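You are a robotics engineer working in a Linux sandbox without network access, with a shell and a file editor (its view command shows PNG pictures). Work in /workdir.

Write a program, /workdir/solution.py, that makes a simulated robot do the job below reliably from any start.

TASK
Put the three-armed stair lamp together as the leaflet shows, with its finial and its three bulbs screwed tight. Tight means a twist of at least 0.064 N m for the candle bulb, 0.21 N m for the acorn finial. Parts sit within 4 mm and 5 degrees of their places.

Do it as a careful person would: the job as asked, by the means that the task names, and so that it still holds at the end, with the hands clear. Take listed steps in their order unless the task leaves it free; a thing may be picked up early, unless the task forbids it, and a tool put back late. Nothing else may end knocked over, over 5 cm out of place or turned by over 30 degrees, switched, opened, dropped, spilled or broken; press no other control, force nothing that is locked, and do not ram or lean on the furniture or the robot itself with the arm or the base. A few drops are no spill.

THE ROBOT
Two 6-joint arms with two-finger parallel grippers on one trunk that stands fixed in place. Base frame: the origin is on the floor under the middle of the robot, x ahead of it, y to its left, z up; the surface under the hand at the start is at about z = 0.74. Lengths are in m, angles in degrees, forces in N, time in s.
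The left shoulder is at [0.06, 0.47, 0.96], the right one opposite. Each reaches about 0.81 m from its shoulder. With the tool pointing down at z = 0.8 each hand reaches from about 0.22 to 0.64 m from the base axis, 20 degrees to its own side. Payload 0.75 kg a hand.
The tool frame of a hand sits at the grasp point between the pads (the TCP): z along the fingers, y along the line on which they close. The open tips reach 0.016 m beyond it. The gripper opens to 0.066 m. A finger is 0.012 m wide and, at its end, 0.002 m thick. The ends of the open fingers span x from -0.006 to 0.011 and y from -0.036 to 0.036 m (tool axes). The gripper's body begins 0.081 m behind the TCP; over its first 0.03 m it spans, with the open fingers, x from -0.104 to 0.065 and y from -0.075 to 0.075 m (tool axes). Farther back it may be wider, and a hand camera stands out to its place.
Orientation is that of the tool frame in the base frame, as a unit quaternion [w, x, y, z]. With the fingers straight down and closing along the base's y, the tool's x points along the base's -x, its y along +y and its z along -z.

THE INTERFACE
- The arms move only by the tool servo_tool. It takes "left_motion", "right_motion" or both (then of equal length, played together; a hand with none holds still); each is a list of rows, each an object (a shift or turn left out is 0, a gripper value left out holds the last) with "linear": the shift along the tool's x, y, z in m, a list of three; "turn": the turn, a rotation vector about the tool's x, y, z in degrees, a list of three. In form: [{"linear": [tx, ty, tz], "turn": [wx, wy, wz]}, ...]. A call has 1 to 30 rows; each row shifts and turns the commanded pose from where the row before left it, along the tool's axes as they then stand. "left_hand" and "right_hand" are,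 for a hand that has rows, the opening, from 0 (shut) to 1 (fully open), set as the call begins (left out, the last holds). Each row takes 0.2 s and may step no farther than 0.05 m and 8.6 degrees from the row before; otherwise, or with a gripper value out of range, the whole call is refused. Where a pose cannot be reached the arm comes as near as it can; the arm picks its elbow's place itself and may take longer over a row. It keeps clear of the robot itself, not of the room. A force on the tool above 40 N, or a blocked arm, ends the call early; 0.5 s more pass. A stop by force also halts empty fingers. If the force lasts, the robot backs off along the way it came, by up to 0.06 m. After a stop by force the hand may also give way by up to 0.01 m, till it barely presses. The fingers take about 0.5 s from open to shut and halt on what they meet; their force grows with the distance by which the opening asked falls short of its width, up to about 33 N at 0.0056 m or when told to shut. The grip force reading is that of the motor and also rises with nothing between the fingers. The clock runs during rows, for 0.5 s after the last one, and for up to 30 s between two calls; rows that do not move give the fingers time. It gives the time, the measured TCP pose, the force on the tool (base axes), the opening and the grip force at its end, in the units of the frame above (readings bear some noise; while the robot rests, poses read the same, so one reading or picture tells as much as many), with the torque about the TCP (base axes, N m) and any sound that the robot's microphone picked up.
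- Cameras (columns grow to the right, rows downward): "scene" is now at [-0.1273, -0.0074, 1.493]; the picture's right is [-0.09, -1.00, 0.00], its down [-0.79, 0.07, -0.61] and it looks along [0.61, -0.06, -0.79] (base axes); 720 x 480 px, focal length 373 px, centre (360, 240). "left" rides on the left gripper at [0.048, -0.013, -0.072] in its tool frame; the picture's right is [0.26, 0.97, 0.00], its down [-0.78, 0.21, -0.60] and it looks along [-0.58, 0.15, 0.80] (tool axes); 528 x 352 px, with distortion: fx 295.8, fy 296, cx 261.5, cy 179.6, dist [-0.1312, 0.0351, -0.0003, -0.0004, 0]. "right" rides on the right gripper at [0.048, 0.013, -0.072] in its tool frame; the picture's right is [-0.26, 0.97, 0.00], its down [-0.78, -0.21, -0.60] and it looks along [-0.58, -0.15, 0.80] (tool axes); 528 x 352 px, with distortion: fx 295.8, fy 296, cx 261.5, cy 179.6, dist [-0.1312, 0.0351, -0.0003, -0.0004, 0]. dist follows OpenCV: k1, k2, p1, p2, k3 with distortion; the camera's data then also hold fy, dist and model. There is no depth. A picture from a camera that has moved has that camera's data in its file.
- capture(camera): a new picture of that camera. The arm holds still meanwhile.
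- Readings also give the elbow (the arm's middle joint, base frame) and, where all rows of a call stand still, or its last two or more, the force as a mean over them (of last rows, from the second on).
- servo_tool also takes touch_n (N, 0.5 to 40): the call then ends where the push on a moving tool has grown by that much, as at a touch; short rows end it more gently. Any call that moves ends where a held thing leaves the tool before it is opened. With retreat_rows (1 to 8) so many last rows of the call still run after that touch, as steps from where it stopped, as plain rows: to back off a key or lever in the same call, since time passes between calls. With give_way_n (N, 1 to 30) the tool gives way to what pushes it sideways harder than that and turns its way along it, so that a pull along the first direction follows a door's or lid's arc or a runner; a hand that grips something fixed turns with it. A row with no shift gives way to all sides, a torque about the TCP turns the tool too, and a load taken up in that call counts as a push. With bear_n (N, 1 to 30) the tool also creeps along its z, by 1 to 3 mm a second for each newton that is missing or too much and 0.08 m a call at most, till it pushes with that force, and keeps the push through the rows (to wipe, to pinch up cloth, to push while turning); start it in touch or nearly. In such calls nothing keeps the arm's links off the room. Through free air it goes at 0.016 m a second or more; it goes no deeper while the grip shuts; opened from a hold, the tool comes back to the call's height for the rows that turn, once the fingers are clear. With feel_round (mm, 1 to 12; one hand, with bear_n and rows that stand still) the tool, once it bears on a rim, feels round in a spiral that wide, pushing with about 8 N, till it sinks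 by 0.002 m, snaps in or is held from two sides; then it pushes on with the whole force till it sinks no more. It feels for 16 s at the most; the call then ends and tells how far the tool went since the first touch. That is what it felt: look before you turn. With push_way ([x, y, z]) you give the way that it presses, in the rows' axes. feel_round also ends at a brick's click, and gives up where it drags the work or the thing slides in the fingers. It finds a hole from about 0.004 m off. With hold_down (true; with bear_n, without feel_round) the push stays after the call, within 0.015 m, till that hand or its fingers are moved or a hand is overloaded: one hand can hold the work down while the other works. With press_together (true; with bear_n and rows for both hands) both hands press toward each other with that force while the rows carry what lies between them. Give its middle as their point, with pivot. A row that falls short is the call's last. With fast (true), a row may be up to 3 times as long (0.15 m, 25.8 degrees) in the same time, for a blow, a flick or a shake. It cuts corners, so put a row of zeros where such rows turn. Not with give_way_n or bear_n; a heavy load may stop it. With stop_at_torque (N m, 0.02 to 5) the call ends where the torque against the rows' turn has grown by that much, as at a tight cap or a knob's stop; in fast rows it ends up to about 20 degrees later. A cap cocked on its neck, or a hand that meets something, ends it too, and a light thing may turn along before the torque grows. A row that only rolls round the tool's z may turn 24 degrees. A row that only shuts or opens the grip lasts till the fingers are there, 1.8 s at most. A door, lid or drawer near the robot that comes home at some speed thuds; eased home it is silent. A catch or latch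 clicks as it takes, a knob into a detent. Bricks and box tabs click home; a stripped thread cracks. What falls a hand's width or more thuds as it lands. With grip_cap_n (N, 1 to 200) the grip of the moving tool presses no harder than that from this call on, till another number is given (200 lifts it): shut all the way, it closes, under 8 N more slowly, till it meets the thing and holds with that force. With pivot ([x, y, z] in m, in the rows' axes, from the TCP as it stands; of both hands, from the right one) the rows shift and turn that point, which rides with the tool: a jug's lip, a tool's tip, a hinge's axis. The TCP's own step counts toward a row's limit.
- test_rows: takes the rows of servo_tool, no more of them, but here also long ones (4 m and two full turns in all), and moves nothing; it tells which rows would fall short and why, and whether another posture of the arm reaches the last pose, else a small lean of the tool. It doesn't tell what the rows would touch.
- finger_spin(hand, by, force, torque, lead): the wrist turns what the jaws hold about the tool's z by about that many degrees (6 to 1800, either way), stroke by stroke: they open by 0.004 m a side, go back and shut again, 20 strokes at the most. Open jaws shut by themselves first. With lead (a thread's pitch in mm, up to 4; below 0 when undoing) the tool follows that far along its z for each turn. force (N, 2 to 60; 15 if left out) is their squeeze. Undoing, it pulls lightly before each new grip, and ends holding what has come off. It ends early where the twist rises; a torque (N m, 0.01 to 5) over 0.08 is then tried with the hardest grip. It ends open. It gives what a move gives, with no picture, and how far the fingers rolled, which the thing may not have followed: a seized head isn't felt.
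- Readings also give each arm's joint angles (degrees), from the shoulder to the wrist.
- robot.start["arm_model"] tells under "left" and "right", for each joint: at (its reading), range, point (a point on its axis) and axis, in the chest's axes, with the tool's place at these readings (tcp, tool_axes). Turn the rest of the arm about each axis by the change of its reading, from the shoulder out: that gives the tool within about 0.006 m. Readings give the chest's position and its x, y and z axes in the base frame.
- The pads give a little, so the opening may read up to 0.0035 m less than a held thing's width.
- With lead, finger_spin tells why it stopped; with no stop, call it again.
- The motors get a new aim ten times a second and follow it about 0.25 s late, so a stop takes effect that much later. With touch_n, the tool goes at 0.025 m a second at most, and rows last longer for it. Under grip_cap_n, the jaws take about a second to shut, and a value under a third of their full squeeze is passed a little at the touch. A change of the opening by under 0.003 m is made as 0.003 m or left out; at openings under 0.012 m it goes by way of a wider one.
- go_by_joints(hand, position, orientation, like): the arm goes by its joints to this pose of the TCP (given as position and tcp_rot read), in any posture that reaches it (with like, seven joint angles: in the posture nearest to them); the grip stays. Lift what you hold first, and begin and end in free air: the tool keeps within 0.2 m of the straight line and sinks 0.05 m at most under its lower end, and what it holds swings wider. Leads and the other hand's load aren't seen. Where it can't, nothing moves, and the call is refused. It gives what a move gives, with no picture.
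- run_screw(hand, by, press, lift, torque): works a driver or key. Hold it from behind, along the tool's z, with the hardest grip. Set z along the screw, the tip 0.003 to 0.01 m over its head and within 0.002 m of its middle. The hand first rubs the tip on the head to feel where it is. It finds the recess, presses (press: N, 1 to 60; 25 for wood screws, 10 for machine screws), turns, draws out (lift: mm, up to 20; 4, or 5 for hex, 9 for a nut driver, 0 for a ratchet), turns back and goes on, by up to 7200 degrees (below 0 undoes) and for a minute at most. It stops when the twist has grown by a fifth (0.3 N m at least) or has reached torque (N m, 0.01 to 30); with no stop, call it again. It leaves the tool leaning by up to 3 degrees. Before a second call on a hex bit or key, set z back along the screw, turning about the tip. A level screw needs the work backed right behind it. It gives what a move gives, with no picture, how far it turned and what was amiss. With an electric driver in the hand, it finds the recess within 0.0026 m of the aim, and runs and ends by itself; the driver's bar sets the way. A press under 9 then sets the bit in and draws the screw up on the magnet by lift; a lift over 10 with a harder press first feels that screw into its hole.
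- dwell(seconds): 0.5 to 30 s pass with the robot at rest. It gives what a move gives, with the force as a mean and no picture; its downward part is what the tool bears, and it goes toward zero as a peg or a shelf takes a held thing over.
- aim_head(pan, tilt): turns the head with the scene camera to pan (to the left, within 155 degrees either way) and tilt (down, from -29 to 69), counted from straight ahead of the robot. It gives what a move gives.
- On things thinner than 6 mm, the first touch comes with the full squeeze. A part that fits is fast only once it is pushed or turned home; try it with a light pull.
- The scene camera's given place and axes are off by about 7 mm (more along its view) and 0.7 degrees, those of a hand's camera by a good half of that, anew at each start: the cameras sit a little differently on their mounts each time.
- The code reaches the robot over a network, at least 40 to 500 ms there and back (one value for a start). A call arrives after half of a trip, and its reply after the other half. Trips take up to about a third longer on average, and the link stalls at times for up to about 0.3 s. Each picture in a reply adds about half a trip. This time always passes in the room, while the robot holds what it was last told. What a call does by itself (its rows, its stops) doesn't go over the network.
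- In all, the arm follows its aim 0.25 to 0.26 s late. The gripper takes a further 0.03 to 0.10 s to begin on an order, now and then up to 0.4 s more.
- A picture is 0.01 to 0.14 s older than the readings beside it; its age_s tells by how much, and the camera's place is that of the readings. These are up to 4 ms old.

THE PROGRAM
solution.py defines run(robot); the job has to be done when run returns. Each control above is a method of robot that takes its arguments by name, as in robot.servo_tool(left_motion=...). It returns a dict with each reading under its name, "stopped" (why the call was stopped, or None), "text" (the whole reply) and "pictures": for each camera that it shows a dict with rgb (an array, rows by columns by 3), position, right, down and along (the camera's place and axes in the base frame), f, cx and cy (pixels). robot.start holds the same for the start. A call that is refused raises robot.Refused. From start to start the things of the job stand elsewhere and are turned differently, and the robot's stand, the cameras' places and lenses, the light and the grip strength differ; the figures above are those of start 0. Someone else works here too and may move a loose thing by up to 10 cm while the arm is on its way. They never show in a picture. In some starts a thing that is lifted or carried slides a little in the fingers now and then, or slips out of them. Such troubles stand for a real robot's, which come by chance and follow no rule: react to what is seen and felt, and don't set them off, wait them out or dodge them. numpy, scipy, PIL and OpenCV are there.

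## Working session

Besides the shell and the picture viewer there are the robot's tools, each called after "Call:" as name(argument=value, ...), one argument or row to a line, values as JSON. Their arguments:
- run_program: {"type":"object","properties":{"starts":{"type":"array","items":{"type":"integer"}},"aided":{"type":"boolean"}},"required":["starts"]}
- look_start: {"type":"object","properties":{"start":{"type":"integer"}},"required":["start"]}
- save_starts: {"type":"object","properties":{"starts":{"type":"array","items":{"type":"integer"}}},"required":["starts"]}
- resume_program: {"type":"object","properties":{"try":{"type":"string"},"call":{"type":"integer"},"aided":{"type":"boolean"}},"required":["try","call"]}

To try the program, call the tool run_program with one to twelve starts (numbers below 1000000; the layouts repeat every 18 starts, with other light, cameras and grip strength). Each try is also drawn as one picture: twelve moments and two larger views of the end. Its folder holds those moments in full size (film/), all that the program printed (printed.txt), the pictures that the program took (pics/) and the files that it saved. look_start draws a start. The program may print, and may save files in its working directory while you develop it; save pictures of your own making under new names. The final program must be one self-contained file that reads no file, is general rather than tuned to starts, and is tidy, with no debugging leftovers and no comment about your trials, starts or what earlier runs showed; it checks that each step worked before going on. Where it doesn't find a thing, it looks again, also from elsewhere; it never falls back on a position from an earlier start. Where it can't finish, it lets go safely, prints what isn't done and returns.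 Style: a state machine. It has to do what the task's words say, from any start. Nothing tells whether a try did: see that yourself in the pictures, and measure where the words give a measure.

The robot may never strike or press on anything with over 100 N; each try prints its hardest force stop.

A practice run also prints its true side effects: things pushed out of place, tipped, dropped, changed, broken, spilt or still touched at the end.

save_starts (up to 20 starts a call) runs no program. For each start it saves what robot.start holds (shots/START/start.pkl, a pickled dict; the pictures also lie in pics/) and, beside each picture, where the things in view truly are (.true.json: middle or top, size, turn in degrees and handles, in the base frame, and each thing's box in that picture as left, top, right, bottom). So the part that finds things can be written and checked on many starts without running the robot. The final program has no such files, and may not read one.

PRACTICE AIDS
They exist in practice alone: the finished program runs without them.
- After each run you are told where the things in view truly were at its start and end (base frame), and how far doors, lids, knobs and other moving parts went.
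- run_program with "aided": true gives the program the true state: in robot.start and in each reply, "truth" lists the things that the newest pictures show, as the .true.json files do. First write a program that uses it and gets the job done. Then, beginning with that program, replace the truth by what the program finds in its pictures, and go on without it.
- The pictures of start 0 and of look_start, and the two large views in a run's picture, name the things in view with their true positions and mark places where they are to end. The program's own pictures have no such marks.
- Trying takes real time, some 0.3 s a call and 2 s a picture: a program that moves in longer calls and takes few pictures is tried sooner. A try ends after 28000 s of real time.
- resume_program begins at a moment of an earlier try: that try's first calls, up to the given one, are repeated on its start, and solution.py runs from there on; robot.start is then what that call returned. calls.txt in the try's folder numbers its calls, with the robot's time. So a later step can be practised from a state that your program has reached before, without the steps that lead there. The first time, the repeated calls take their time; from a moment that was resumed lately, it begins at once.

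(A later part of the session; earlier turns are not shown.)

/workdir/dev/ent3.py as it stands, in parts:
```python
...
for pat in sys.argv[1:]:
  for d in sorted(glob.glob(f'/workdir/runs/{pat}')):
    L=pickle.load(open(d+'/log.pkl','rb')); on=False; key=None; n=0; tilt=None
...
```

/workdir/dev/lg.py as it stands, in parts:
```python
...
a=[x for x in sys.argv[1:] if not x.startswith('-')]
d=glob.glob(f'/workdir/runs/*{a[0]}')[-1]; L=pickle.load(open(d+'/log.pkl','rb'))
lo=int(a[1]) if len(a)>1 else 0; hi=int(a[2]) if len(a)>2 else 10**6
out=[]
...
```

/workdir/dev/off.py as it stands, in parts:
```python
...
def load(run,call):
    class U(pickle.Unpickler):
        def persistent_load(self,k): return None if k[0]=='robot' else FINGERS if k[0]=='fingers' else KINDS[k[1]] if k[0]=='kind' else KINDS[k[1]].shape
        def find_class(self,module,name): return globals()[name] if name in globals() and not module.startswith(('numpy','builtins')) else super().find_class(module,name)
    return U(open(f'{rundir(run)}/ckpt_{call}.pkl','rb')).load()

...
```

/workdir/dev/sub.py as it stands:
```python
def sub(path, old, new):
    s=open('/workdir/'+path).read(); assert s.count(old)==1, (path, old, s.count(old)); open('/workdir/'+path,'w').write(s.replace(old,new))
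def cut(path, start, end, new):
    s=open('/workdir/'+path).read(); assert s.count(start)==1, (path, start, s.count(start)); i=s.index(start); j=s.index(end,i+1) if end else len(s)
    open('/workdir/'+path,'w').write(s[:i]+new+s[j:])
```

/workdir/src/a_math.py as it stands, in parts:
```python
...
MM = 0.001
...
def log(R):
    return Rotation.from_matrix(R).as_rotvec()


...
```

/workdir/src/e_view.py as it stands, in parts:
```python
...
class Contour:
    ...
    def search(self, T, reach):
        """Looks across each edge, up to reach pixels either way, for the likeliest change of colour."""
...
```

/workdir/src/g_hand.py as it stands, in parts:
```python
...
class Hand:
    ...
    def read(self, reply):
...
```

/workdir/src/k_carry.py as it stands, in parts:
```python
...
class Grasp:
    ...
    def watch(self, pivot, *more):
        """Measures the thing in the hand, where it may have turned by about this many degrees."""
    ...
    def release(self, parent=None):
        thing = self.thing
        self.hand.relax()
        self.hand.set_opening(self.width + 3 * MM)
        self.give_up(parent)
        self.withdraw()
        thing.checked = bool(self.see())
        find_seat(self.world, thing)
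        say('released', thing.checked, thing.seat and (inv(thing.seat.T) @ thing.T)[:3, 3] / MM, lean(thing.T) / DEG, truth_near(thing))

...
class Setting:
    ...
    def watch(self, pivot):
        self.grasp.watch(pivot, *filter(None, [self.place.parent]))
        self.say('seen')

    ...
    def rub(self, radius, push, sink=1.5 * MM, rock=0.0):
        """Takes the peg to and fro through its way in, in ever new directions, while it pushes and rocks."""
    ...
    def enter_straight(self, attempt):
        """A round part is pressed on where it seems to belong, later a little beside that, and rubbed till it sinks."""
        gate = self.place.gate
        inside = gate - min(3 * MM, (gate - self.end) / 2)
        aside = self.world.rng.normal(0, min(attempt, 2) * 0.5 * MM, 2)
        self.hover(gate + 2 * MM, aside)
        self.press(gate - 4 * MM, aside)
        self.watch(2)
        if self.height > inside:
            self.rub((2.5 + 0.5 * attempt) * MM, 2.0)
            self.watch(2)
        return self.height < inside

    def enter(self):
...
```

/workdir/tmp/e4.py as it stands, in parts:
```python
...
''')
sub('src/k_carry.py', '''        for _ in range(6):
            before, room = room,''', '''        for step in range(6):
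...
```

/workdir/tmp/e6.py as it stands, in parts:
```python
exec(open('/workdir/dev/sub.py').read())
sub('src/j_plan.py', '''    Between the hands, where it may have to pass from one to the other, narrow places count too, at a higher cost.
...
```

```bash
cd /workdir; cat src/j_plan.py
```

```text
# ---------------------------------------------------------------- choosing grasps and places

STANDOFF = 50 * MM
BLOCK_CORNER = np.array([-96, 7.8, -50.7]) * MM
CORNER_FIRST = np.array([-9, -9, 0]) * DEG
HALF_IN = 12 * MM
TIPPED_OUT = shift(-65 * MM, 0, -18 * MM) @ ry(64 * DEG) @ shift(88 * MM, 0, 40 * MM)


class Place:
    """Where a thing is, or is to be: a pose on a parent, which it enters from above by depth.

    The fit is close over the last stretch, named gate; peg is the point of the thing that must find the way in.
    """

    def __init__(self, local, parent=None, depth=0.0, gate=None, peg=(0, 0, 0), cost=0.0):
        self.local, self.parent, self.depth, self.peg, self.cost = local, parent, depth, np.array(peg, float), cost
        self.gate = depth if gate is None else gate
        self.mouth = self.peg + self.gate * UP
        self.clear_height = max(depth, 15 * MM) + 25 * MM

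    @property
    def T(self):
        return self.local if self.parent is None else self.parent.T @ self.local

    @property
    def in_lamp(self):
        return self.parent is not None and self.parent.kind.is_part

    @property
    def snug(self):
        """Whether it is a pocket of the hub, which a block has to enter corner first."""
        return self.peg.any() and self.depth > HALF_IN

    @property
    def tipped(self):
        """The pose, in the place's frame, in which a block begins to enter."""
        return moved(turned(np.eye(4), CORNER_FIRST, self.peg), (self.depth - 2 * MM) * UP)

    def error(self, thing):
        """How far the peg of a thing is from where it should be."""
        return apply(inv(self.T) @ thing.T, self.peg) - self.peg


def holder_places(holder):
    if holder.kind.name == 'bulb holder':
        return [Place(T @ shift(z=6.5 * MM), holder, 13.5 * MM) for T in BULB_HOLES]
    return [Place(T @ shift(0, 90.5 * MM, 75 * MM) @ rz(np.pi / 2) @ ry(2.8 * DEG), holder, 6 * MM, peg=BLOCK_CORNER)
            for T in ARM_POCKETS]


def lamp_places(name, parent):
    """The places in the lamp for a kind of part, on the foot or on an arm."""
    if name == 'arm':
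        return [Place(T @ shift(ARM_SPAN * MM, 0, SOCKET_TOP * MM), parent, 20.8 * MM, peg=BLOCK_CORNER) for T in SLOTS]
    if name == 'bulb':
        return [Place(shift(z=-14 * MM), parent, 14 * MM)]
    if name == 'shade':
        return [Place(shift(z=-29 * MM), parent, 89 * MM, 7.7 * MM)]
    height = HUB_TOP + {'cover': 0, 'column': 28, 'finial': 88}[name]
    return [Place(shift(z=height * MM), parent, (ROD_TOP - height) * MM)]


def free_places(world, thing):
    """The places for a thing, in the lamp and in its holder, that no other has taken."""
    name = thing.kind.name
    places = [place for holder in world.all(name + ' holder') if holder.known for place in holder_places(holder)]
    if name in ('bulb', 'shade'):
        places += [place for arm in world.all('arm') if arm.in_lamp for place in lamp_places(name, arm)]
    elif name in ('arm', 'cover', 'column', 'finial'):
        places += [place for foot in world.all('foot') if foot.known for place in lamp_places(name, foot)]
    others = [other for other in world.all(name) if other.known and other is not thing]
    return [place for place in places if all(gap(place.T, other.T)[0] > 25 * MM for other in others)]


def find_seat(world, thing):
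    """Notes the place, if any, in which a thing is seen to stand, and lets it ride with that."""
    thing.seat = None
    for place in free_places(world, thing):
        off, peg = inv(place.T) @ thing.T, place.error(thing)
        if norm(peg[:2]) < 12 * MM and -8 * MM < peg[2] < place.depth + 8 * MM and lean(off) < 25 * DEG:
            if thing.kind.is_round or abs(heading(off[:3, 0])) < 20 * DEG:
                thing.seat = place
    thing.pass_to(thing.seat.parent if thing.seat else None)


def strain(q, at_need=False):
    """How awkward postures are for fine work: stretched out, with a straight wrist, or twisted."""
    stretched, straight = np.maximum(55 * DEG - q[..., 2], 0), np.maximum(28 * DEG - np.abs(q[..., 4]), 0)
    cost = (stretched / (14 * DEG)) ** 2 + (straight / (8 * DEG)) ** 2 + 4 * (q[..., 4] < 0)
    cost += (q[..., 3] / (90 * DEG)) ** 2 + 0.3 * (q[..., 5] / np.pi) ** 2
    return np.where(within_limits(q, at_need) & (np.abs(q[..., 4]) > (10 if at_need else 12) * DEG), cost, np.inf)


def upright_frame(thing, T):
    """The pose of a round thing spun so that its y axis is level; that of another thing as it is."""
    if not thing.kind.is_round or abs(T[2, 2]) > 0.9:
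        return T
    return T @ rz(np.arctan2(-T[2, 1], -T[2, 0]))


def on_block(grasps):
    """Whether these poses of the tool, in the frame of a lamp arm, hold it by its block."""
    return grasps[..., 0, 3] < -60 * MM


def backed(grasps, distance):
    """Grasps drawn back from the thing: along the fingers, or from a block toward its top."""
    drawn = grasps.copy()
    drawn[..., :3, 3] += distance * np.where(on_block(grasps)[..., None], UP, -grasps[..., :3, 2])
    return drawn


def blindness(hand, tools, point):
    """For each pose of the tool, a cost that grows as a point nears the border of the hand's pictures."""
    seen = apply(inv(tools @ hand.camera.local), point[None])[:, 0]
    outward = (np.abs(seen[:, :2]) / np.maximum(seen[:, 2:], 1 * MM) / (0.95, 0.62)).max(1)
    return 6 * np.clip((outward - 0.55) / 0.4, 0, 1.5) ** 2


class Access:
    """The cost, for one hand, of each grasp of a thing at a place, with the posture that it takes.

    The grasps are the tool's poses in the thing's frame: those of its kind, or others with the row of the kind's
    grasp from which they stem.
    """

    def __init__(self, world, hand, thing, place, obstacles, grasps=None, row=None):
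        kind, held = thing.kind, grasps is not None
        grasps = grasps if held else kind.grasps
        rows = np.full(len(grasps), row) if held else np.arange(len(grasps))
        self.hand, self.place, self.frame = hand, place, upright_frame(thing, place.T)
        self.tools, width, wide = self.frame @ grasps, kind.width[rows], kind.opening[rows]
        last, extra = self.frame, np.where(kind.leeway[rows] < 8 * MM, 1.5, 0)
        if place.gate:
            extra += blindness(hand, shift(z=place.gate + 8 * MM) @ self.tools, apply(place.T, place.mouth))
        if place.gate and kind.name == 'column':
            extra += 12 * (np.abs(kind.pitch[rows] + 34 * DEG) < 20 * DEG)  # seen from its end, its tilt does not show
        if place.peg.any():
            extra += np.where(on_block(grasps), 0, np.inf)
        stages = [(shift(z=place.clear_height) @ self.tools, width)]
        if place.snug:
            stages.append((self.frame @ place.tipped @ grasps, width))
            last = moved(last, (HALF_IN + 3 * MM) * UP)
        stages[:0] = [(last @ grasps, wide), (last @ backed(grasps, STANDOFF), wide)]
        q = hand.postures(np.stack([poses for poses, _ in stages]))
        cost = np.where(np.abs(q - q[0]).max((0, 3)) < 45 * DEG, strain(q, held).max(0), np.inf)
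        branch, each = np.argmin(cost, 1), np.arange(len(grasps))
        q, self.cost = q[:, each, branch], cost[each, branch]
        self.q = q[0]
        slant = np.arccos(np.clip(-self.tools[:, 2, 2], -1, 1))
        self.cost += np.where(slant < 80 * DEG, (slant / (55 * DEG)) ** 2 + extra, np.inf)
        for stage, (_, openings) in enumerate(stages):
            for opening in np.unique(openings):
                live = np.flatnonzero(np.isfinite(self.cost) & (openings == opening))
                if not len(live):
                    continue
                room = world.clearance(hand, q[stage, live], opening, obstacles, 12 * MM, others=False)
                fits = room > (-0.5 if held else 1) * MM
                self.cost[live] += np.where(fits, ((12 * MM - room) / (8 * MM)) ** 2, np.inf)
                if stage == 0 and not held:
                    balls, itself = gripper_balls(opening), [(thing.shape, np.eye(4))]
                    room = world.gaps(apply(grasps[live], balls[:, :3]), balls[:, 3], itself, 5 * MM)
                    self.cost[live[room < 2 * MM]] = np.inf
        self.cost += world.rng.uniform(0, min(thing.troubles, 3), len(grasps))
        self.best = int(np.argmin(self.cost))
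        self.open = np.isfinite(self.cost[self.best])


class Move:
    """One hand's way to take a thing from one place to another."""

    def __init__(self, kind, source, target):
        self.hand, self.source, self.target = source.hand, source, target
        putting = np.repeat(target.cost.reshape(-1, YAWS).min(1), YAWS) if kind.is_round else target.cost[kind.squared]
        self.grasp = int(np.argmin(source.cost + putting))
        self.cost = source.cost[self.grasp] + putting[self.grasp]


def easiest(world, thing, place, obstacles):
    """The access of the hand that takes a thing at a place more easily."""
    return min((Access(world, hand, thing, place, obstacles) for hand in world.hands), key=lambda a: a.cost[a.best])


def free_spots(world, radius, obstacles, wishes):
    """For each wished place, a nearby one on the table with room for a thing of this radius and a hand."""
    grid = np.mgrid[0.24:0.68:0.015, -0.62:0.62:0.015].reshape(2, -1).T
    grid = grid[world.on_table(grid) > radius + 20 * MM]
    column = np.stack([np.c_[grid, np.full(len(grid), TABLE_Z + z)] for z in (0.01, 0.04, 0.08, 0.14)], 1)
    room = world.gaps(column, radius + np.array([0, 0, 0.01, 0.03]), obstacles, 45 * MM)
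    spots = []
    for wish in wishes:
        cost = np.linalg.norm(grid - wish, axis=1) - 3 * room + np.where(room < 12 * MM, np.inf, 0)
        if len(cost) and np.isfinite(cost.min()):
            spot = grid[np.argmin(cost)]
            spots += [spot] if all(norm(spot - other) > 0.04 for other in spots) else []
    return spots


def stopovers(world, thing, rests=None):
    """Places where a thing can be put down and taken anew, in one of its stable rests unless others are given.

    On a cramped table, narrow places count too, at a higher cost.
    """
    kind, places, obstacles = thing.kind, [], world.obstacles(but=[thing]) + world.reserved
    wishes = [(0.3, 0), (0.45, 0)] + [(x, side * y) for side in (1, -1)
                                      for x, y in ((0.3, 0.2), (0.48, 0.16), (0.32, 0.38), (0.5, 0.4))]
    ample = free_spots(world, thing.shape.radius, obstacles, wishes)
    narrow = free_spots(world, 0.6 * thing.shape.radius, obstacles, wishes + [(0.3, -0.1), (0.3, 0.1), (0.51, 0)])
    narrow = [spot for spot in narrow if world.cramped and all(norm(spot - other) > 30 * MM for other in ample)]
    for spot, price in [(spot, 0) for spot in ample] + [(spot, 4) for spot in narrow]:
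        for rest in rests or kind.stable_rests():
            lying = lean(rest) > 1 * DEG
            for yaw in [0] if kind.is_round and not lying else np.arange(8) * np.pi / 4:
                T = shift(*spot, TABLE_Z) @ rz(yaw) @ rest
                if not price or world.load_clearance(thing, moved(T, 10 * MM * UP)[None], obstacles)[0] > 9 * MM:
                    places.append(Place(T, cost=price + 2.0 * lying + 6 * norm(spot - (0.38, 0))))
    for place in free_places(world, thing) if kind.name == 'bulb' else ():
        rest = [(shape, T) for shape, T in obstacles if shape is not place.parent.shape]
        if not place.in_lamp and world.load_clearance(thing, place.T[None], rest)[0] > 3 * MM:
            place.cost = 1.0
            places.append(place)
    return places


def first_move(world, thing, goals):
    """The cost of the cheapest chain of moves that brings a thing to one of the goals, and its first move.

    A thing is not put down where what is still to come would bar the way to it.
    """
    regrasp = 7.0
    obstacles = world.obstacles(but=[thing])

    def accesses(place, to_come=world.to_come * (thing.kind.name != 'foot')):
        return [Access(world, hand, thing, place, obstacles + to_come) for hand in world.hands]

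    def cheapest(sources, ends):
        """From the accesses of one place to any of (accesses, cost of the rest)."""
        options = [(Move(thing.kind, source, target), rest) for targets, rest in ends
                   for source, target in zip(sources, targets) if source.open and target.open]
        return min(((move.cost + rest, move) for move, rest in options), key=lambda o: o[0], default=(np.inf, None))

    here = accesses(thing.place, [])
    if not any(access.open for access in here):
        return np.inf, None
    ends = [(accesses(goal), goal.cost) for goal in goals]
    if thing.kind.name == 'arm' and world.to_come:
        by_block = on_block(thing.kind.grasps)
        ends = [(end, cost + min(2 * regrasp, *(access.cost[by_block].min() for access in end))) for end, cost in ends]
    cost, move = cheapest(here, ends)
    if cost > regrasp + 1 + min(goal.cost for goal in goals):
        stops = [accesses(place) for place in stopovers(world, thing)]
        reach = ends
        for _ in range(2):
            reach = [(stop, regrasp + stop[0].place.cost + cheapest(stop, reach)[0]) for stop in stops]
            reach = ends + sorted((end for end in reach if np.isfinite(end[1])), key=lambda end: end[1])[:40]
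            cost, move = cheapest(here, reach)
            if cost < 2 * regrasp + 2:
                break
    return cost, move


def blockers(world, thing):
    """A spot that has to be free for a thing's sake, and the loose parts that are in the way there.

    They keep the hands from the thing or, if it can be taken, lie where it could pass from hand to hand.
    """
    loose = [other for other in world.known(but=[thing]) if other.is_loose]
    fixed = world.obstacles(but=[thing, *loose])
    if easiest(world, thing, thing.place, world.obstacles(but=[thing])).open:
        for spot in free_spots(world, thing.shape.radius, fixed + world.reserved, [(0.33, 0)]):
            return spot, [other for other in loose
                          if norm(other.middle[:2] - spot) < thing.shape.radius + other.shape.radius + 60 * MM]
    access = easiest(world, thing, thing.place, fixed)
    costs = [Access(world, access.hand, thing, thing.place, [(other.shape, other.T)]).cost for other in loose]
    return thing.middle[:2], [other for other, cost in zip(loose, costs) if access.open and np.isinf(cost[access.best])]


# ---------------------------------------------------------------- choosing where the lamp stands

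FOOT_RADIUS, LAMP_RADIUS = 70 * MM, 136 * MM


class Site:
    """The best spot for the foot: one where the blocks and all screwed parts are in easy reach, over the table.

    The more reluctance, the more it takes to have the foot moved; a former choice is kept unless it is much worse.
    """

    def __init__(self, world, reluctance, former=None):
        foot = world.all('foot')[0]
        here, upright = foot.T[:2, 3], rz(heading(foot.T[:3, 0]))
        grid = np.mgrid[0.32:0.56:0.01, -0.24:0.245:0.01].reshape(2, -1).T
        grid = grid[(world.on_table(grid) > FOOT_RADIUS + 10 * MM) & (np.linalg.norm(grid - here, axis=1) > 15 * MM)]
        spots = np.vstack([here, grid])
        way = np.linalg.norm(spots - here, axis=1)
        cost = 8 * way + reluctance * (way > 0)

        def postures_at(hand, tools):
            return hand.postures(np.array([shift(*spot, TABLE_Z) for spot in spots])[:, None] @ tools)

        sockets = [apply(upright @ T, (ARM_SPAN * MM, 0, 0.18)) for T in SLOTS]
        above = np.array([moved(TOOL_DOWN, point) for point in sockets + [0.235 * UP]])
        elbows = np.nan_to_num([postures_at(hand, above)[..., 0, 2] for hand in world.hands]).max(0)
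        cost += np.where(elbows > 30 * DEG, (np.maximum(55 * DEG - elbows, 0) / (14 * DEG)) ** 2, 99).sum(1)
        arms = np.mean([arm.middle for arm in world.all('arm')], 0)
        hand = min(world.hands, key=lambda hand: norm(arms - shoulder(hand.side)))
        grasps = world.kinds['arm'].grasps[on_block(world.kinds['arm'].grasps)][[3, 5]]
        for place in lamp_places('arm', None):
            stages = [postures_at(hand, upright @ place.local @ T @ grasps) for T in (shift(z=0.065), place.tipped)]
            cost += np.minimum(strain(np.array(stages)).max(0).min(2), 20).mean(1)
        for hand in world.hands:
            farthest = np.max([np.linalg.norm(spots + s[:2] - shoulder(hand.side)[:2], axis=1) for s in sockets], 0)
            cost += 25 * np.clip(farthest - 0.64, 0, 0.12)
        cost += 100 * np.maximum(25 * MM - np.min([world.on_table(spots + s[:2]) for s in sockets], 0), 0)
        track = here + np.linspace(0, 1, 12)[:, None, None] * (spots - here)
        blocking = {}
        for thing in world.known(but=[foot]):
            outline = apply(thing.T, thing.shape.skin[:150])[:, :2]
            apart = np.linalg.norm(track[..., None, :] - outline, axis=3).min(2)
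            passing = (apart[1:].min(0) < np.minimum(FOOT_RADIUS + 12 * MM, apart[0] - 1 * MM)) & (way > 0)
            if thing.kind.is_part:
                blocking[thing] = passing | (apart[-1] < LAMP_RADIUS + (35 if thing.kind.name == 'shade' else 15) * MM)
                cost += 2.5 * blocking[thing]
            else:
                room = apart[-1] - (LAMP_RADIUS if thing.kind.name == 'leaflet' else FOOT_RADIUS + 10 * MM)
                cost += 99 * (passing | (room < 0)) + 30 * np.maximum(0.09 - room, 0)
        if former:
            cost -= 3 * (np.linalg.norm(spots - former.place.T[:2, 3], axis=1) < 5 * MM)
        best = np.argmin(cost)
        self.cost, self.reached = cost[best], best == 0
        self.place = Place(shift(*spots[best], TABLE_Z) @ upright)
        self.room = [(world.free_room, self.place.T)] + [(foot.shape, shift(*spot, TABLE_Z)) for spot in track[:, best]]
        self.lamp = [(foot.shape, self.place.T)]
        for name in ('arm', 'cover', 'column', 'finial'):
            self.lamp += [(world.kinds[name].shape, self.place.T @ place.local) for place in lamp_places(name, None)]
        self.lamp += [(world.kinds['bulb'].shape, T @ lamp_places('bulb', None)[0].local) for _, T in self.lamp[1:4]]
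        lasting = world.obstacles(but=[foot, *blocking]) + self.lamp
        self.in_the_way = [thing for thing, blocks in blocking.items()
                           if blocks[best] or not easiest(world, thing, thing.place, lasting).open]
```

```bash
cd /workdir; cat dev/aid.py | head -40; cat > dev/fin.py <<'EOF'
# fin.py 'RUN*' KIND: heights while a kind is set into the lamp
import sys,pickle,glob,numpy as np
kind=sys.argv[-1]
for pat in sys.argv[1:-1]:
  for d in sorted(glob.glob(f'/workdir/runs/{pat}')):
    L=pickle.load(open(d+'/log.pkl','rb')); on=False; out=[]; pitch=None
    for x in L['notes']:
        if x[0]!='say': continue
        s=x[2].strip(); w=s.split()
        if s.startswith('take '): pitch=w[5] if w[1]==kind else None; on=False
        if s.startswith('put '):
            on=w[1]==kind and w[3] in('foot','arm')
            if on: out=[f'{d[-12:]} p{pitch}']
        if on and w[0] in('hover','pressed','seen','borne'):
            out.append(w[0][0]+w[w.index('h')+1] if 'h' in w else s[:60])
        if on and w[0] in('released','TROUBLE'):
            print(' '.join(out), '|', s[:70]); on=False
EOF
python3 dev/lg.py 037_start141 | grep -E 'pressed|seen|borne' | head -3
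```

```text
# ---- development aids
NAMES = {'lamp foot': 'foot', 'lamp arm': 'arm', 'fluted shade': 'shade', 'hub cover': 'cover', 'turned column': 'column',
         'candle bulb': 'bulb', 'acorn finial': 'finial', 'bulb holder': 'bulb holder', 'arm holder': 'arm holder',
         'leaflet': 'leaflet'}
NOTES = []


def say(*words):
    NOTES.append(('say', len(REC.calls), ' '.join(str(np.round(w, 2)) if isinstance(w, (float, np.ndarray)) else str(w) for w in words)))


def note_fit(self, view, thing, fit):
    if fit is not None:
        J = thing.against(view.camera)
        c = adjoint(inv(thing.level_frame) @ thing.T)
        NOTES.append(('fit', len(REC.calls), self.things.index(thing), thing.kind.name, fit.support, fit.edges, c @ fit.step,
                      np.sqrt(np.diag(c @ J @ self.belief.P @ J.T @ c.T)), inv(view.T) @ fit.T))


_look = World.look


def _look_noted(self, hand=None, first=()):
    view = _look(self, hand, first)
    NOTES.append(('look', len(REC.calls), hand.name if hand else 'scene', view.T.copy(),
                  [(i, t.kind.name, t.T.copy(), view.outcome.get(t, '-')) for i, t in enumerate(self.things) if t.known],
                  [(h.T.copy(), h.opening, h.offset.value.copy()) for h in self.hands]))
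    return view


World.look = _look_noted


def dev_run(robot, main):
    global REC
    import traceback
    np.set_printoptions(precision=2, suppress=True, linewidth=200)
    REC = Recorder(robot)
73   seen [ 3.52 -5.68 38.66] virtual [ 3.78 -6.34 38.74] tilt [-0.44  0.07 -0.55] F [-3.4 -3.4 -0.3] e 0.8
75   seen [ 0.02  0.52 14.03] virtual [-0.11  1.15 14.12] tilt [ 0.21  0.23 -0.1 ] F [-1.5 -0.1  0.5] e 0.4
79   pressed [ 2.72  0.33 -0.11] virtual [-0.   0.  -2.8] tilt [-0.2   0.37  0.41] F [-2.6 -1.9  0.1] e 0.5
```

```bash
cd /workdir; cat > dev/fin.py <<'EOF'
# fin.py 'RUN*' KIND: heights while a kind is set into the lamp
import sys,pickle,glob,re,numpy as np
kind=sys.argv[-1]
for pat in sys.argv[1:-1]:
  for d in sorted(glob.glob(f'/workdir/runs/{pat}')):
    L=pickle.load(open(d+'/log.pkl','rb')); on=False; out=[]; pitch=None
    for x in L['notes']:
        if x[0]!='say': continue
        s=x[2].strip(); w=s.split()
        if s.startswith('take '): pitch=w[5] if w[1]==kind else None; on=False
        if s.startswith('put '):
            on=w[1]==kind and w[3] in('foot','arm')
            if on: out=[f'{d[-12:]} p{pitch}']; seen=False
        if on and w[0] in('hover','pressed','seen','borne'):
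            v=[float(a) for a in re.search(r'\[(.*?)\]',s).group(1).split()]
            seen=seen or w[0]=='hover'
            if seen and v[2]<(19 if kind!='shade' else 14): out.append(w[0][0]+'%.1f'%v[2])
        if on and w[0] in('released','TROUBLE'):
            print(' '.join(out), '|', s[:50]); on=False
EOF
python3 dev/fin.py '031*' '034*' '036*' '037*' finial
```

```text
031_start103 p45.0 h13.7 p7.8 s8.8 p7.7 s8.8 | released True [-0.65 -0.3   9.07] 0.19 [([0.341, 0
031_start104 p67.5 h15.3 p14.1 s14.8 b9.5 s10.7 h15.3 p13.6 s14.8 b9.6 s10.8 h14.8 p8.9 s10.5 b8.7 s9.8 p8.5 s9.7 | released True [-1.45  0.14  9.6 ] 0.48 [([0.346, 0
031_start105 p45.0 h15.2 p12.4 s12.2 b9.1 s8.7 p9.0 s8.6 | released True [-0.58 -0.84  9.06] 0.41 [([0.314, 0
031_start106 p-75.0 h13.8 p10.6 s10.9 b8.3 s8.8 p8.1 s8.8 | released True [-0.11 -0.55  9.24] 1.72 [([0.341, 0
031_start107 p45.0 h15.0 p10.2 s10.8 b7.5 s8.3 p7.4 s8.2 | released True [-0.06 -0.26  8.46] 1.22 [([0.339, 0
031_start108 p60.0 h15.1 p13.8 s12.9 b8.9 s8.9 p8.8 s8.9 | released True [-1.37  0.55  9.05] 0.37 [([0.348, 0
031_start109 p60.0 h14.6 p9.8 s9.9 p8.6 s8.7 | released True [-0.42  0.04  9.03] 1.04 [([0.331, 0
031_start110 p45.0 h15.8 p8.3 s8.5 p8.0 s8.4 | released True [-1.16 -0.26  9.35] 0.43 [([0.356, 0
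031_start111 p-67.5 h14.7 p9.5 s9.2 p9.5 s9.5 | released True [1.84 0.04 9.33] 0.33 [([0.325, 0.09
031_start112 p52.5 h14.8 p13.3 s13.1 b9.2 s8.7 p9.2 s8.8 | released True [-0.17 -0.45  9.13] 0.35 [([0.401, 0
031_start113 p-67.5 h14.1 p9.0 s9.7 p9.2 s9.8 | released True [ 1.36 -0.02 10.  ] 0.77 [([0.354, 0
031_start117 p52.5 h13.8 p8.8 s8.6 p8.8 s8.6 | released True [0.05 0.18 8.82] 0.88 [([0.344, 0.09
034_start114 p45.0 h15.0 p9.4 s9.2 p9.1 s9.1 | released True [-1.94 -0.02  9.35] 0.57 [([0.328, 0
034_start115 p52.5 h14.8 p8.3 s8.0 p8.2 s8.0 | released True [0.11 1.02 8.55] 0.46 [([0.395, 0.20
034_start116 p52.5 h14.3 p8.8 s8.7 p8.8 s8.7 | released True [-1.07 -0.25  9.16] 0.76 [([0.322, 0
034_start118 p-67.5 h15.6 p12.3 s11.7 b8.2 s8.1 p8.8 s8.5 | released True [ 0.6  -0.59  9.28] 1.73 [([0.389, 0
034_start119 p67.5 h14.1 p8.2 s9.6 p8.1 s9.4 | released True [ 0.62 -0.14  9.54] 0.86 [([0.342, 0
034_start120 p75.0 h14.1 p13.4 s12.6 b8.2 s8.6 p8.1 s8.5 | released True [-0.48 -1.19  9.56] 1.27 [([0.329, 0
034_start121 p67.5 h15.2 p12.1 s13.2 b8.3 s9.1 p8.2 s9.2 | released True [-1.28 -0.15  9.53] 1.26 [([0.345, 0
034_start122 p75.0 h15.6 p13.9 s14.2 b9.1 s10.5 h14.0 p12.2 s13.2 b7.3 s8.7 p7.2 s8.6 | released True [ 0.39 -1.32  8.7 ] 0.44 [([0.335, 0
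034_start123 p75.0 h14.8 p13.4 s13.1 b7.5 s8.8 p7.4 s8.7 | released True [ 0.1  -0.55  9.46] 0.33 [([0.318, 0
034_start125 p45.0 h15.3 p10.0 s10.6 b7.8 s8.5 p7.4 s8.2 | released True [-0.14 -0.92  8.92] 0.85 [([0.338, 0
037_start132 p52.5 h15.2 p9.2 s9.8 p8.0 s8.7 | released True [-0.73  0.34  8.91] 0.47 [([0.346, 0
037_start133 p52.5 h15.6 p8.3 s8.2 p8.1 s8.0 | released True [0.06 0.51 8.33] 0.39 [([0.418, 0.21
037_start134 p52.5 h13.6 p12.2 s12.4 b8.4 s8.7 p8.4 s8.5 | released True [-1.01 -0.65  8.84] 0.68 [([0.328, 0
037_start135 p52.5 h15.6 p11.7 s12.8 b8.0 s9.2 p8.0 s9.2 | released True [-0.98 -0.37  9.43] 0.86 [([0.34, 0.
037_start136 p-75.0 h12.5 p12.5 s13.1 b12.3 s12.9 h18.6 p13.1 s13.6 b13.3 s13.8 h16.7 p13.8 s14.2 b16.9 s17.5 h14.0 p13.8 s14.3 b14.3 s14.9 | TROUBLE the finial does not find its way in
037_start136 p-75.0 h14.4 p13.6 s14.2 b13.9 s14.7 h14.0 p13.9 s14.2 b13.7 s14.4 h14.5 p14.0 s14.5 b14.2 s15.1 h14.0 p13.8 s14.2 b9.4 s9.3 p8.5 s9.0 | released True [-1.63 -0.73  9.61] 0.67 [([0.384, 0
037_start137 p67.5 h15.3 p13.2 s12.9 b13.2 s12.9 p18.5 s18.2 b15.3 s14.3 h13.4 p12.7 s12.6 b9.2 s8.8 p9.2 s8.8 | released True [-1.02  0.27  9.05] 0.28 [([0.367, 0
037_start138 p45.0 h14.8 p9.6 s9.6 p8.3 s8.6 | released True [ 0.06 -0.78  8.67] 1.0 [([0.315, 0.
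037_start139 p45.0 h15.0 p12.4 s13.7 b8.6 s9.1 p8.4 s8.9 | released True [-0.54 -0.83  9.03] 0.96 [([0.345, 0
037_start140 p-75.0 h14.0 p10.1 s9.5 p10.0 s9.2 | released True [-1.22 -0.26  9.42] 1.08 [([0.341, 0
037_start141 p-75.0 h14.9 p15.0 s15.5 b10.2 s11.0 h14.3 p9.8 s10.6 b9.8 s10.5 h14.0 p13.3 s14.1 b9.7 s10.6 h14.0 p14.2 s15.2 b13.6 s14.6 | TROUBLE the finial does not find its way in
037_start141 p-75.0 h13.6 p13.9 s14.8 b9.8 s10.9 h13.3 p14.0 s15.0 b9.9 s10.5 h12.8 p9.6 s10.4 b9.4 s10.5 h14.3 p14.2 s15.2 b10.0 s11.1 | TROUBLE the finial does not find its way in
037_start141 p52.5 h15.5 p13.7 s12.9 b9.5 s8.9 p9.2 s8.7 | released True [-0.01  0.04  8.75] 0.74 [([0.322, 0
037_start142 p75.0 h13.6 p10.5 s10.1 p9.4 s9.0 | released True [0.63 0.44 9.05] 1.3 [([0.353, 0.127
037_start143 p45.0 h14.3 p9.3 s10.0 p7.4 s8.2 | released True [-0.19 -0.63  8.73] 0.54 [([0.329, 0
```

```bash
cd /workdir; python3 dev/fin.py '034*' '037*' bulb | cut -c1-150 | grep -E ' b[0-9]|TROUBLE'; echo; python3 dev/fin.py '037*' shade | cut -c1-190 | grep -E 'b.*b|TROUBLE'
```

```text
034_start114 p60.0 h15.3 p9.9 s11.3 b6.7 s8.4 p7.1 s8.2 | released True [-1.01  1.82  9.11] 1.31 [([0.302, 0
034_start116 p67.5 h15.3 p10.9 s11.2 b8.0 s8.0 p7.3 s7.6 | released True [-0.25 -0.46  7.95] 1.32 [([0.277, 0
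034_start118 p-75.0 h15.6 p11.7 s11.3 b10.2 s10.1 p8.9 p9.0 s8.3 | released True [-0.28 -0.03  8.83] 0.85 [([0.302, 0
034_start120 p-45.0 h17.0 p10.6 s11.4 b8.2 s8.8 p8.3 s8.9 | released True [ 2.03 -0.69  9.08] 0.69 [([0.412, 0
034_start121 p-75.0 h15.0 p12.4 s12.5 b8.2 s8.8 p9.0 s9.0 | released True [ 0.47 -0.52  8.91] 0.84 [([0.453, 0
034_start123 p75.0 h16.7 p15.7 s15.5 b7.7 s8.0 p6.7 s7.8 | released True [0.06 0.77 7.51] 1.25 [([0.403, 0.03
034_start125 p-45.0 h16.5 p11.5 s12.1 b6.0 s6.2 p6.0 s6.4 | released True [-0.08  0.41  6.73] 0.4 [([0.275, 0.
034_start125 p-75.0 h16.6 p11.1 s11.1 b8.8 s8.7 p8.1 s8.1 | released True [0.18 0.33 8.96] 0.71 [([0.286, -0.0
037_start132 p45.0 h15.3 p11.4 s12.1 b7.8 s8.7 p7.6 s8.7 | released True [-0.12 -0.13  8.53] 2.36 [([0.452, 0
037_start134 p67.5 h16.8 p12.3 s13.2 b7.7 s8.1 p7.0 s7.8 | released True [-0.44  0.2   7.98] 1.73 [([0.299, 0
037_start134 p-75.0 h16.8 p16.2 s16.6 b9.0 s9.3 p9.1 s8.9 | released True [ 0.92 -0.04  9.19] 0.83 [([0.434, 0
037_start136 p-75.0 p13.8 s14.4 b7.2 s8.6 p7.7 s8.6 | released True [ 0.26 -1.4   9.1 ] 2.67 [([0.492, 0
037_start136 p-67.5 h16.0 p11.2 s11.2 b9.3 s9.4 p8.4 s8.3 | released True [ 0.24 -0.32  9.24] 0.97 [([0.341, 0
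037_start137 p-75.0 h15.8 p11.2 s12.4 b7.5 s8.5 p7.5 s8.4 | released True [0.75 0.59 8.77] 0.81 [([0.408, 0.03
037_start138 p7.5 h16.0 p11.4 s11.7 b8.5 s10.0 p7.9 s8.4 | released True [0.36 0.23 8.82] 0.19 [([0.215, 0.03
037_start138 p-37.5 h15.9 p13.3 s13.7 b8.0 s8.9 p7.2 s8.2 | released True [ 0.09 -0.1   8.01] 0.69 [([0.403, 0
037_start138 p60.0 h15.7 p15.0 s16.9 b9.9 s9.3 p8.8 s8.8 | released True [-0.72  1.13  9.52] 0.45 [([0.32, 0.
037_start139 p75.0 h16.4 p11.0 s12.2 b7.5 s8.4 p5.8 s7.5 | released True [-0.04 -0.11  7.99] 0.7 [([0.274, 0.
037_start140 p-60.0 h16.5 p11.7 s11.3 b10.4 s10.0 p10.0 s9.5 | released True [ 1.12  0.84 10.28] 0.43 [([0.443, 0
037_start141 p-67.5 h15.9 p11.0 s14.8 b13.9 s14.0 h16.9 p9.7 s9.7 p7.6 s7.7 | released True [ 0.05 -0.4   9.29] 0.56 [([0.326, 0
037_start142 p-60.0 h13.9 p11.7 s13.0 b7.1 s8.0 p6.8 s7.3 | released True [ 0.63 -0.62  9.16] 0.32 [([0.449, 0
037_start143 p-45.0 h15.7 p11.3 s11.9 b7.1 s7.6 p7.2 s7.5 | released True [0.3  0.32 6.95] 0.47 [([0.275, 0.14

037_start135 p7.5 h9.6 p6.0 s6.4 b6.6 s6.4 h10.2 p5.8 s6.0 b6.2 s6.0 h9.7 p4.8 s5.2 b6.1 s6.0 h9.1 p4.5 s4.8 b-1.1 s-1.4 p-3.6 s-3.5 | released True [-0.16  0.48 -3.46] 0.38 [([0.271, 0
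037_start136 p-22.5 h9.7 p4.6 s4.5 p2.5 b3.7 s3.9 p3.4 b3.9 s4.0 p3.1 b-2.7 s-2.6 p-3.4 s-3.2 | released True [ 1.09 -1.4  -2.8 ] 1.41 [([0.316, 0
037_start136 p-30.0 h9.9 p5.5 s5.7 b5.4 s5.6 h8.5 p5.2 s5.1 b3.7 s3.7 p-2.0 s-1.8 | released True [ 0.59  0.23 -1.82] 0.75 [([0.341, 0
037_start138 p-30.0 h10.6 p5.5 s6.2 b4.4 s5.3 h9.6 p5.2 s5.7 b-0.2 s0.5 p-3.9 s-3.2 | released True [-2.64  1.95 -3.02] 1.49 [([0.405, 0
037_start140 p-37.5 h8.3 p6.8 s6.6 b6.8 s6.5 h9.5 p7.4 s6.9 b6.6 s6.5 h9.7 p7.3 s7.0 b-0.3 s-0.4 p-0.6 s-0.8 | released True [ 1.2   1.14 -1.74] 1.38 [([0.443, 0
037_start141 p-15.0 h9.3 p6.8 s6.8 b5.5 s5.7 h10.1 p6.3 s6.4 b6.0 s6.3 h10.1 p6.3 s6.2 b5.7 s5.5 h10.6 p6.1 s6.1 b4.4 s4.5 p-1.5 s-1.6 | released True [ 0.61  1.45 -1.49] 0.91 [([0.326, 0
037_start143 p-45.0 h9.4 p5.8 s6.3 b8.0 s8.2 | TROUBLE no room to set the shade in as it is held
037_start143 p-45.0 h9.0 p7.1 s7.5 b6.9 s7.5 | TROUBLE no room to set the shade in as it is held
037_start143 p-45.0 h11.2 p6.7 s7.1 b6.8 s6.8 h9.4 p7.4 s7.5 b7.1 s7.4 h9.7 p6.6 s6.6 b-1.9 s-1.5 p-2.1 s-1.8 | released True [ 0.24  2.41 -1.58] 0.86 [([0.426, 0
```

```bash
cd /workdir; cat > tmp/e.py <<'EOF'
exec(open('dev/sub.py').read())
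sub('src/k_carry.py','''        inside = gate - min(3 * MM, (gate - self.end) / 2)
        aside =''','''        aside =''')
sub('src/k_carry.py','''        if self.height > inside:
            self.rub((2.5 + 0.5 * attempt) * MM, 2.0)
            self.watch(2)
        return self.height < inside
''','''        if self.height > gate - min(3 * MM, (gate - self.end) / 2):
            self.rub((2.5 + 0.5 * attempt) * MM, 2.0)
            self.watch(2)
        return self.height < max(gate - 3 * MM, self.end + 3.4 * MM)
''')
EOF
python3 tmp/e.py; python3 dev/lg.py 037_start139 195 275 -c | cut -c1-230 | grep -v '> capture'
```

```text
195 > servo_tool left rows3 {'left_hand': 0.2818181818181818, 'grip_cap_n': 200} t288 p[329.2  78.  844.5] F[ 0.2 -0.2 -0.9] M[-0.03 -0.02 -0.04] w18.2 g0 
196 > servo_tool left rows3 {'left_hand': 0.5696969696969696, 'grip_cap_n': 200} t290 p[329.5  77.1 844.3] F[ 1.3 -2.  -1.2] M[-0.01  0.05 -0.02] w37.2 g0 
197 > servo_tool left rows6 {} t292 p[329.5  78.  895.8] F[-1.1  0.5 -2.2] M[-0.06 -0.06 -0.01] w37.2 g0 
198 released False [-0.98 -0.21 12.75] 1.36 [([0.299, 0.039, 0.824], -129.0, 2, [0.789, 0.858])]
199 STATE choose_job
199 STATE inspect
200 > go_by_joints left rows0 {} t294 p[274.9   2.4 931.2] F[ 0.6 -0.1 -1.8] M[ 0.08 -0.05  0.02] w37.2 g0 
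201 > servo_tool left rows3 {'left_hand': 1.0, 'grip_cap_n': 200} t295 p[274.2   1.6 932.4] F[ 0.7 -0.6 -1.4] M[0.01 0.01 0.03] w66.0 g0 
202 STATE choose_job
202 STATE fasten
202 take arm 7 right pitch 20.0 yaw 180.0 cost 0.55 [64.39 45.77 61.17 -3.06 52.54 21.68]
203 > go_by_joints left rows0 {} t297 p[ 387.6  240.1 1032.6] F[ 3.1 -1.8  1.1] M[0.06 0.   0.06] w66.0 g0 
204 > go_by_joints left rows0 {} t298 p[ 322.6  447.2 1059.8] F[ 1.6 -0.3  1. ] M[-0.05 -0.06  0.02] w66.0 g0 
205 > servo_tool right rows7 {'right_hand': 0.0, 'grip_cap_n': 5} t303 p[ 319.2 -447.4 1058.8] F[-0.5  0.   0.1] M[ 0.03 -0.01 -0.03] w0.0 g10 
206 > go_by_joints right rows0 {} t304 p[ 438.  -212.7 1033.5] F[-1.8 -1.9 -1.3] M[0.   0.06 0.01] w0.0 g9 
207 > go_by_joints right rows0 {} t306 p[329.   84.9 913.5] F[-2.1 -3.8 -0.6] M[-0.05  0.05  0.  ] w0.0 g10 
209 > servo_tool right rows3 {} t307 p[333.2  83.  889.3] F[0.4 0.4 0.7] M[-0.06 -0.02  0.04] w0.0 g10 
211 > servo_tool right rows6 {} t310 p[336.2  81.1 862.5] F[0.2 1.5 2.1] M[-0.03  0.03  0.03] w0.0 g10 
212 > servo_tool right rows3 {} t311 p[335.5  81.  862.6] F[-2.5 -4.7  0.5] M[0.04 0.   0.01] w0.0 g10 
213 > servo_tool right rows3 {} t312 p[334.9  82.7 862.7] F[-1.9 -5.  -0.3] M[ 0.02 -0.02  0.01] w0.0 g10 
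213 settled [ 0.58  0.6   0.85 -0.59  0.29  0.27]
214 > servo_tool right rows7 {} t314 p[334.7  82.  852.1] F[0.3 1.1 1.2] M[-0.05  0.02 -0.01] w0.0 g10 
215 > servo_tool right rows6 {} t316 p[335.7  83.6 846.5] F[-1.5 -0.3  6.9] M[-0.09  0.07  0.04] w0.0 g10 
216 > servo_tool right rows5 {} t317 p[336.8  85.2 846.3] F[-1.6 -2.   9.6] M[-0.15  0.06 -0.01] w0.0 g10 
216 pushed [1.72 3.9  1.35] [-1.6 -2.   9.6] [([0.299, 0.039, 0.824], -129.0, 2, [0.789, 0.858])]
217 > servo_tool right rows7 {} t319 p[334.4  83.2 869.5] F[-0.5  0.2 -2.4] M[ 0.06 -0.05  0.02] w0.0 g10 
218 > servo_tool right rows7 {'right_hand': 0.0, 'grip_cap_n': 5} t321 p[334.1  83.6 870.4] F[ 0.   0.3 -1.7] M[ 0.02 -0.04  0.  ] w0.0 g10 
219 > servo_tool right rows7 {} t323 p[331.9  84.3 920.5] F[-0.3 -0.4 -1.2] M[ 0.04 -0.03 -0.01] w0.0 g10 
219 STATE choose_job
219 STATE inspect
220 > go_by_joints right rows0 {} t324 p[269.   29.6 922.5] F[ 2.   4.8 -0.1] M[0.04 0.   0.02] w0.0 g9 
221 > servo_tool right rows3 {'right_hand': 1.0, 'grip_cap_n': 200} t326 p[267.2  27.6 922.4] F[ 0.3  1.8 -1. ] M[0.02 0.04 0.08] w65.8 g0 
222 STATE choose_job
222 STATE take
222 take arm 9 left pitch 25.0 yaw 180.0 cost 2.3 [  21.24   48.38   70.07    9.72   83.47 -159.08]
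223 > go_by_joints right rows0 {} t328 p[ 396.7 -222.7 1035.2] F[2.7 2.1 0.3] M[-0.02 -0.01 -0.03] w65.8 g0 
224 > go_by_joints right rows0 {} t329 p[ 322.3 -447.  1059.4] F[2.1 0.2 1.4] M[ 0.05  0.06 -0.06] w65.8 g0 
225 > servo_tool left rows3 {'left_hand': 0.5696969696969696, 'grip_cap_n': 200} t331 p[ 320.3  448.2 1058.6] F[ 2.1 -0.3  0.3] M[ 0.01 -0.05  0.01] w37.9 g0 
226 > go_by_joints left rows0 {} t332 p[426.7 367.2 988.2] F[-3.7  0.2 -1.5] M[ 0.06 -0.01  0.03] w37.9 g0 
227 > go_by_joints left rows0 {} t334 p[471.  272.9 838.7] F[-4.4  1.9  1.1] M[0.04 0.03 0.07] w37.9 g0 
229 > servo_tool left rows3 {} t336 p[470.3 274.  815.7] F[0.4 0.  1.5] M[0.06 0.02 0.02] w37.9 g0 
231 > servo_tool left rows6 {} t338 p[469.8 273.  790.2] F[ 0.6 -0.3  1.5] M[0.03 0.01 0.02] w37.9 g0 
232 > servo_tool left rows3 {} t339 p[468.9 274.1 788.8] F[ 2.  -0.4  1.1] M[0.03 0.09 0.02] w37.9 g0 
232 settled [ 0.06 -0.26  0.48 -0.24 -0.1   1.  ]
233 > servo_tool left rows7 {'left_hand': 0.0, 'grip_cap_n': 200} t346 p[469.2 275.3 788.8] F[ 1.8 -0.7  4.4] M[ 0.09 -0.03  0.2 ] w22.1 g33 
233 grip 22.1 15.6
233 TROUBLE the fingers did not close on the arm as they should
233 STATE recover
234 > dwell right rows0 {'seconds': 0.5} t347 p[ 320.9 -448.1 1058.7] F[1.7 0.3 0.1] M[0.01 0.03 0.  ] w65.8 g0 
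235 > servo_tool left rows3 {'left_hand': 0.5696969696969696, 'grip_cap_n': 200} t348 p[469.1 276.1 788.4] F[ 1.1 -0.9  1.4] M[0.05 0.03 0.01] w37.2 g0 
236 > servo_tool left rows6 {} t350 p[469.  276.1 839. ] F[-0.5 -0.2 -2.9] M[-0.04  0.   -0.01] w37.2 g0 
236 STATE choose_job
236 STATE inspect
237 > go_by_joints left rows0 {} t351 p[550.9 303.9 876.8] F[ 5.4 -0.4 -0.2] M[-0.01  0.03 -0.02] w37.2 g0 
238 > servo_tool left rows3 {'left_hand': 1.0, 'grip_cap_n': 200} t353 p[551.  303.4 876.9] F[ 5.3 -1.2 -0.3] M[0.04 0.06 0.05] w66.0 g0 
239 find arm 9 0.79 False [517.33 270.7  779.61]
239 STATE choose_job
239 STATE take
239 take arm 9 left pitch 25.0 yaw 180.0 cost 3.08 [  19.95   47.     72.65   13.1    81.04 -161.27]
240 > servo_tool left rows3 {'left_hand': 0.5696969696969696, 'grip_cap_n': 200} t357 p[550.8 304.  877.2] F[ 3.7 -1.7  0.4] M[-0.01 -0.02 -0.01] w37.9 g0 
241 > go_by_joints left rows0 {} t358 p[469.9 274.1 839.8] F[-0.8  0.3  0.6] M[ 0.03 -0.04  0.02] w37.9 g0 
243 > servo_tool left rows3 {} t359 p[469.3 273.7 815.4] F[ 0.5 -1.2  0.6] M[0.02 0.03 0.02] w37.9 g0 
245 > servo_tool left rows6 {} t361 p[468.  273.6 788.2] F[-0.1  0.8  1.5] M[0.03 0.02 0.02] w37.9 g0 
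246 > servo_tool left rows3 {} t362 p[470.  272.9 788.7] F[-4.8  2.   1.4] M[-0.04 -0.1  -0.01] w37.9 g0 
246 settled [ 0.11 -0.99  0.38  0.69  0.44  0.14]
247 > servo_tool left rows7 {'left_hand': 0.0, 'grip_cap_n': 200} t369 p[470.  273.8 788.8] F[-4.4  2.3  0.3] M[ 0.03 -0.02  0.16] w22.3 g33 
247 grip 22.3 15.6
247 TROUBLE the fingers did not close on the arm as they should
247 STATE recover
248 > dwell right rows0 {'seconds': 0.5} t370 p[ 320.5 -448.6 1058.9] F[0.8 0.5 0.4] M[0.03 0.01 0.  ] w65.8 g0 
249 > servo_tool left rows3 {'left_hand': 0.5696969696969696, 'grip_cap_n': 200} t372 p[471.3 272.8 788.3] F[-0.5  0.5 -0.4] M[0.04 0.   0.01] w37.4 g0 
250 > servo_tool left rows6 {} t374 p[472.1 274.7 839. ] F[ 0.  -0.2 -2.3] M[-0.05 -0.08  0.  ] w37.4 g0 
250 STATE choose_job
250 STATE inspect
251 > go_by_joints left rows0 {} t375 p[572.2 315.  862.7] F[-7.1  2.  -0.7] M[ 0.01 -0.03  0.  ] w37.4 g0 
252 > servo_tool left rows3 {'left_hand': 1.0, 'grip_cap_n': 200} t376 p[573.4 314.8 862.3] F[-2.   1.1 -0.2] M[ 0.03 -0.01 -0.01] w66.0 g0 
253 find arm 9 0.68 False [517.69 267.72 779.74]
253 STATE choose_job
253 STATE take
253 take arm 8 left pitch 25.0 yaw 180.0 cost 4.72 [ -17.19   47.49   93.61   10.67   89.89 -101.29]
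254 > servo_tool left rows3 {'left_hand': 0.41818181818181815, 'grip_cap_n': 200} t383 p[574.5 314.7 861.9] F[1.4 0.  0.5] M[0.02 0.03 0.  ] w28.1 g0 
255 > go_by_joints left rows0 {} t384 p[505.  447.  870.6] F[ 5.5  0.5 -1.2] M[ 0.02 -0.04 -0.05] w28.1 g0 
256 > go_by_joints left rows0 {} t385 p[396.7 523.1 791.3] F[ 0.1  0.5 -0.4] M[-0.01  0.01 -0.09] w28.1 g0 
258 > servo_tool left rows3 {} t387 p[378.  521.3 779. ] F[ 3.8  0.  -2. ] M[0.   0.07 0.03] w28.1 g0 
260 > servo_tool left rows6 {} t389 p[355.9 522.  763.3] F[ 4.   0.6 -1.6] M[-0.02  0.04  0.02] w28.1 g0 
260 settled [-0.48 -0.18 -0.05 -0.42  0.6  -0.25]
261 > servo_tool left rows7 {'left_hand': 0.0, 'grip_cap_n': 200} t391 p[355.3 522.  764.5] F[ 1.8 -0.4 -0.7] M[-0.04 -0.08  0.07] w15.4 g33 
261 grip 15.4 15.6
262 > servo_tool left rows7 {} t393 p[354.8 522.6 803.4] F[ 3.3  1.1 -3.3] M[-0.08 -0.06  0.  ] w15.4 g33 
263 in hand [-6.   -0.19  0.01  0.29  4.79 -0.2 ] sag [-0.1   1.02  0.44 -0.09 -0.6   0.  ]
263 STATE set_down
263 put arm on foot [446.63  70.22 857.24] cost 2.87 [  44.95   47.55   58.78   15.09   92.74 -147.54]
264 > go_by_joints left rows0 {} t395 p[435.8 328.4 889.5] F[-0.1  0.1 -2.8] M[0.   0.04 0.04] w15.4 g33 
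265 > go_by_joints left rows0 {} t396 p[362.9  86.9 880.7] F[-4.2  3.4 -1.3] M[0.1  0.05 0.01] w15.4 g33 
266   seen [-3.12 -4.01 44.46] virtual [-3.31 -4.72 44.27] tilt [-0.05  0.04 -0.65] F [-4.7   2.67 -1.3 ] e 0.9
267 > servo_tool left rows5 {} t398 p[365.7  94.9 872. ] F[ 3.  -4.  -1.7] M[0.06 0.05 0.  ] w15.4 g33 
268   seen [ 2.97 -1.18 32.6 ] virtual [ 3.25 -1.87 32.54] tilt [-8.6  -9.12 -0.04] F [ 3.61 -3.46 -1.7 ] e 0.6
269 > servo_tool left rows3 {} t400 p[365.5  93.9 869.3] F[ 3.5 -3.2 -2. ] M[ 0.03  0.08 -0.02] w15.4 g33 
270 > servo_tool left rows3 {} t401 p[365.3  93.7 867. ] F[ 3.6 -2.6 -1.3] M[ 0.04  0.07 -0.02] w15.4 g33 
271 > servo_tool left rows3 {} t402 p[365.   94.3 864.3] F[ 2.  -2.5 -0.4] M[0.04 0.07 0.03] w15.4 g33 
271   hover [ 2.96 -2.94 24.68] virtual [ 2.96 -2.91 24.69] tilt [-9.26 -9.84 -0.12] F [ 2.38 -2.14 -0.4 ] e 0.4
272 > servo_tool left rows5 {} t404 p[366.2  94.3 859.7] F[ 1.4 -0.4  7.6] M[ 0.09  0.13 -0.01] w15.4 g33 
272   pressed [ 4.3  -3.21 19.99] virtual [ 2.97 -2.96 17.27] tilt [ -9.88 -10.27   0.11] F [ 1.45 -0.16  7.6 ] e 2.1
273 > servo_tool left rows5 {} t405 p[364.   96.7 858.5] F[ 6.2 -9.2 -0.3] M[-0.07  0.01  0.01] w15.4 g33 
273   borne [ 1.24 -0.72 18.98] virtual [-3.88  5.22 12.43] tilt [-9.24 -9.29 -0.12] F [ 7.61 -8.07 -0.29] e 1.7
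274 > servo_tool left rows13 {} t409 p[364.3  96.6 856.2] F[ 9.2 -7.7  2.7] M[-0.05  0.03  0.01] w15.4 g33 
274   borne [ 1.51 -0.72 16.68] virtual [-2.76  4.71 11.38] tilt [-9.09 -9.19 -0.1 ] F [10.33 -6.1   2.71] e 2.2
275 > servo_tool left rows19 {} t413 p[367.7  91.3 845.1] F[-4.8  5.   4.8] M[-0.02 -0.16  0.1 ] w15.4 g33 
275   borne [0.11 0.8  8.65] virtual [-0.44  2.29  5.79] tilt [ 0.58  0.6  -0.11] F [-5.55  4.16  4.8 ] e 1.0
```

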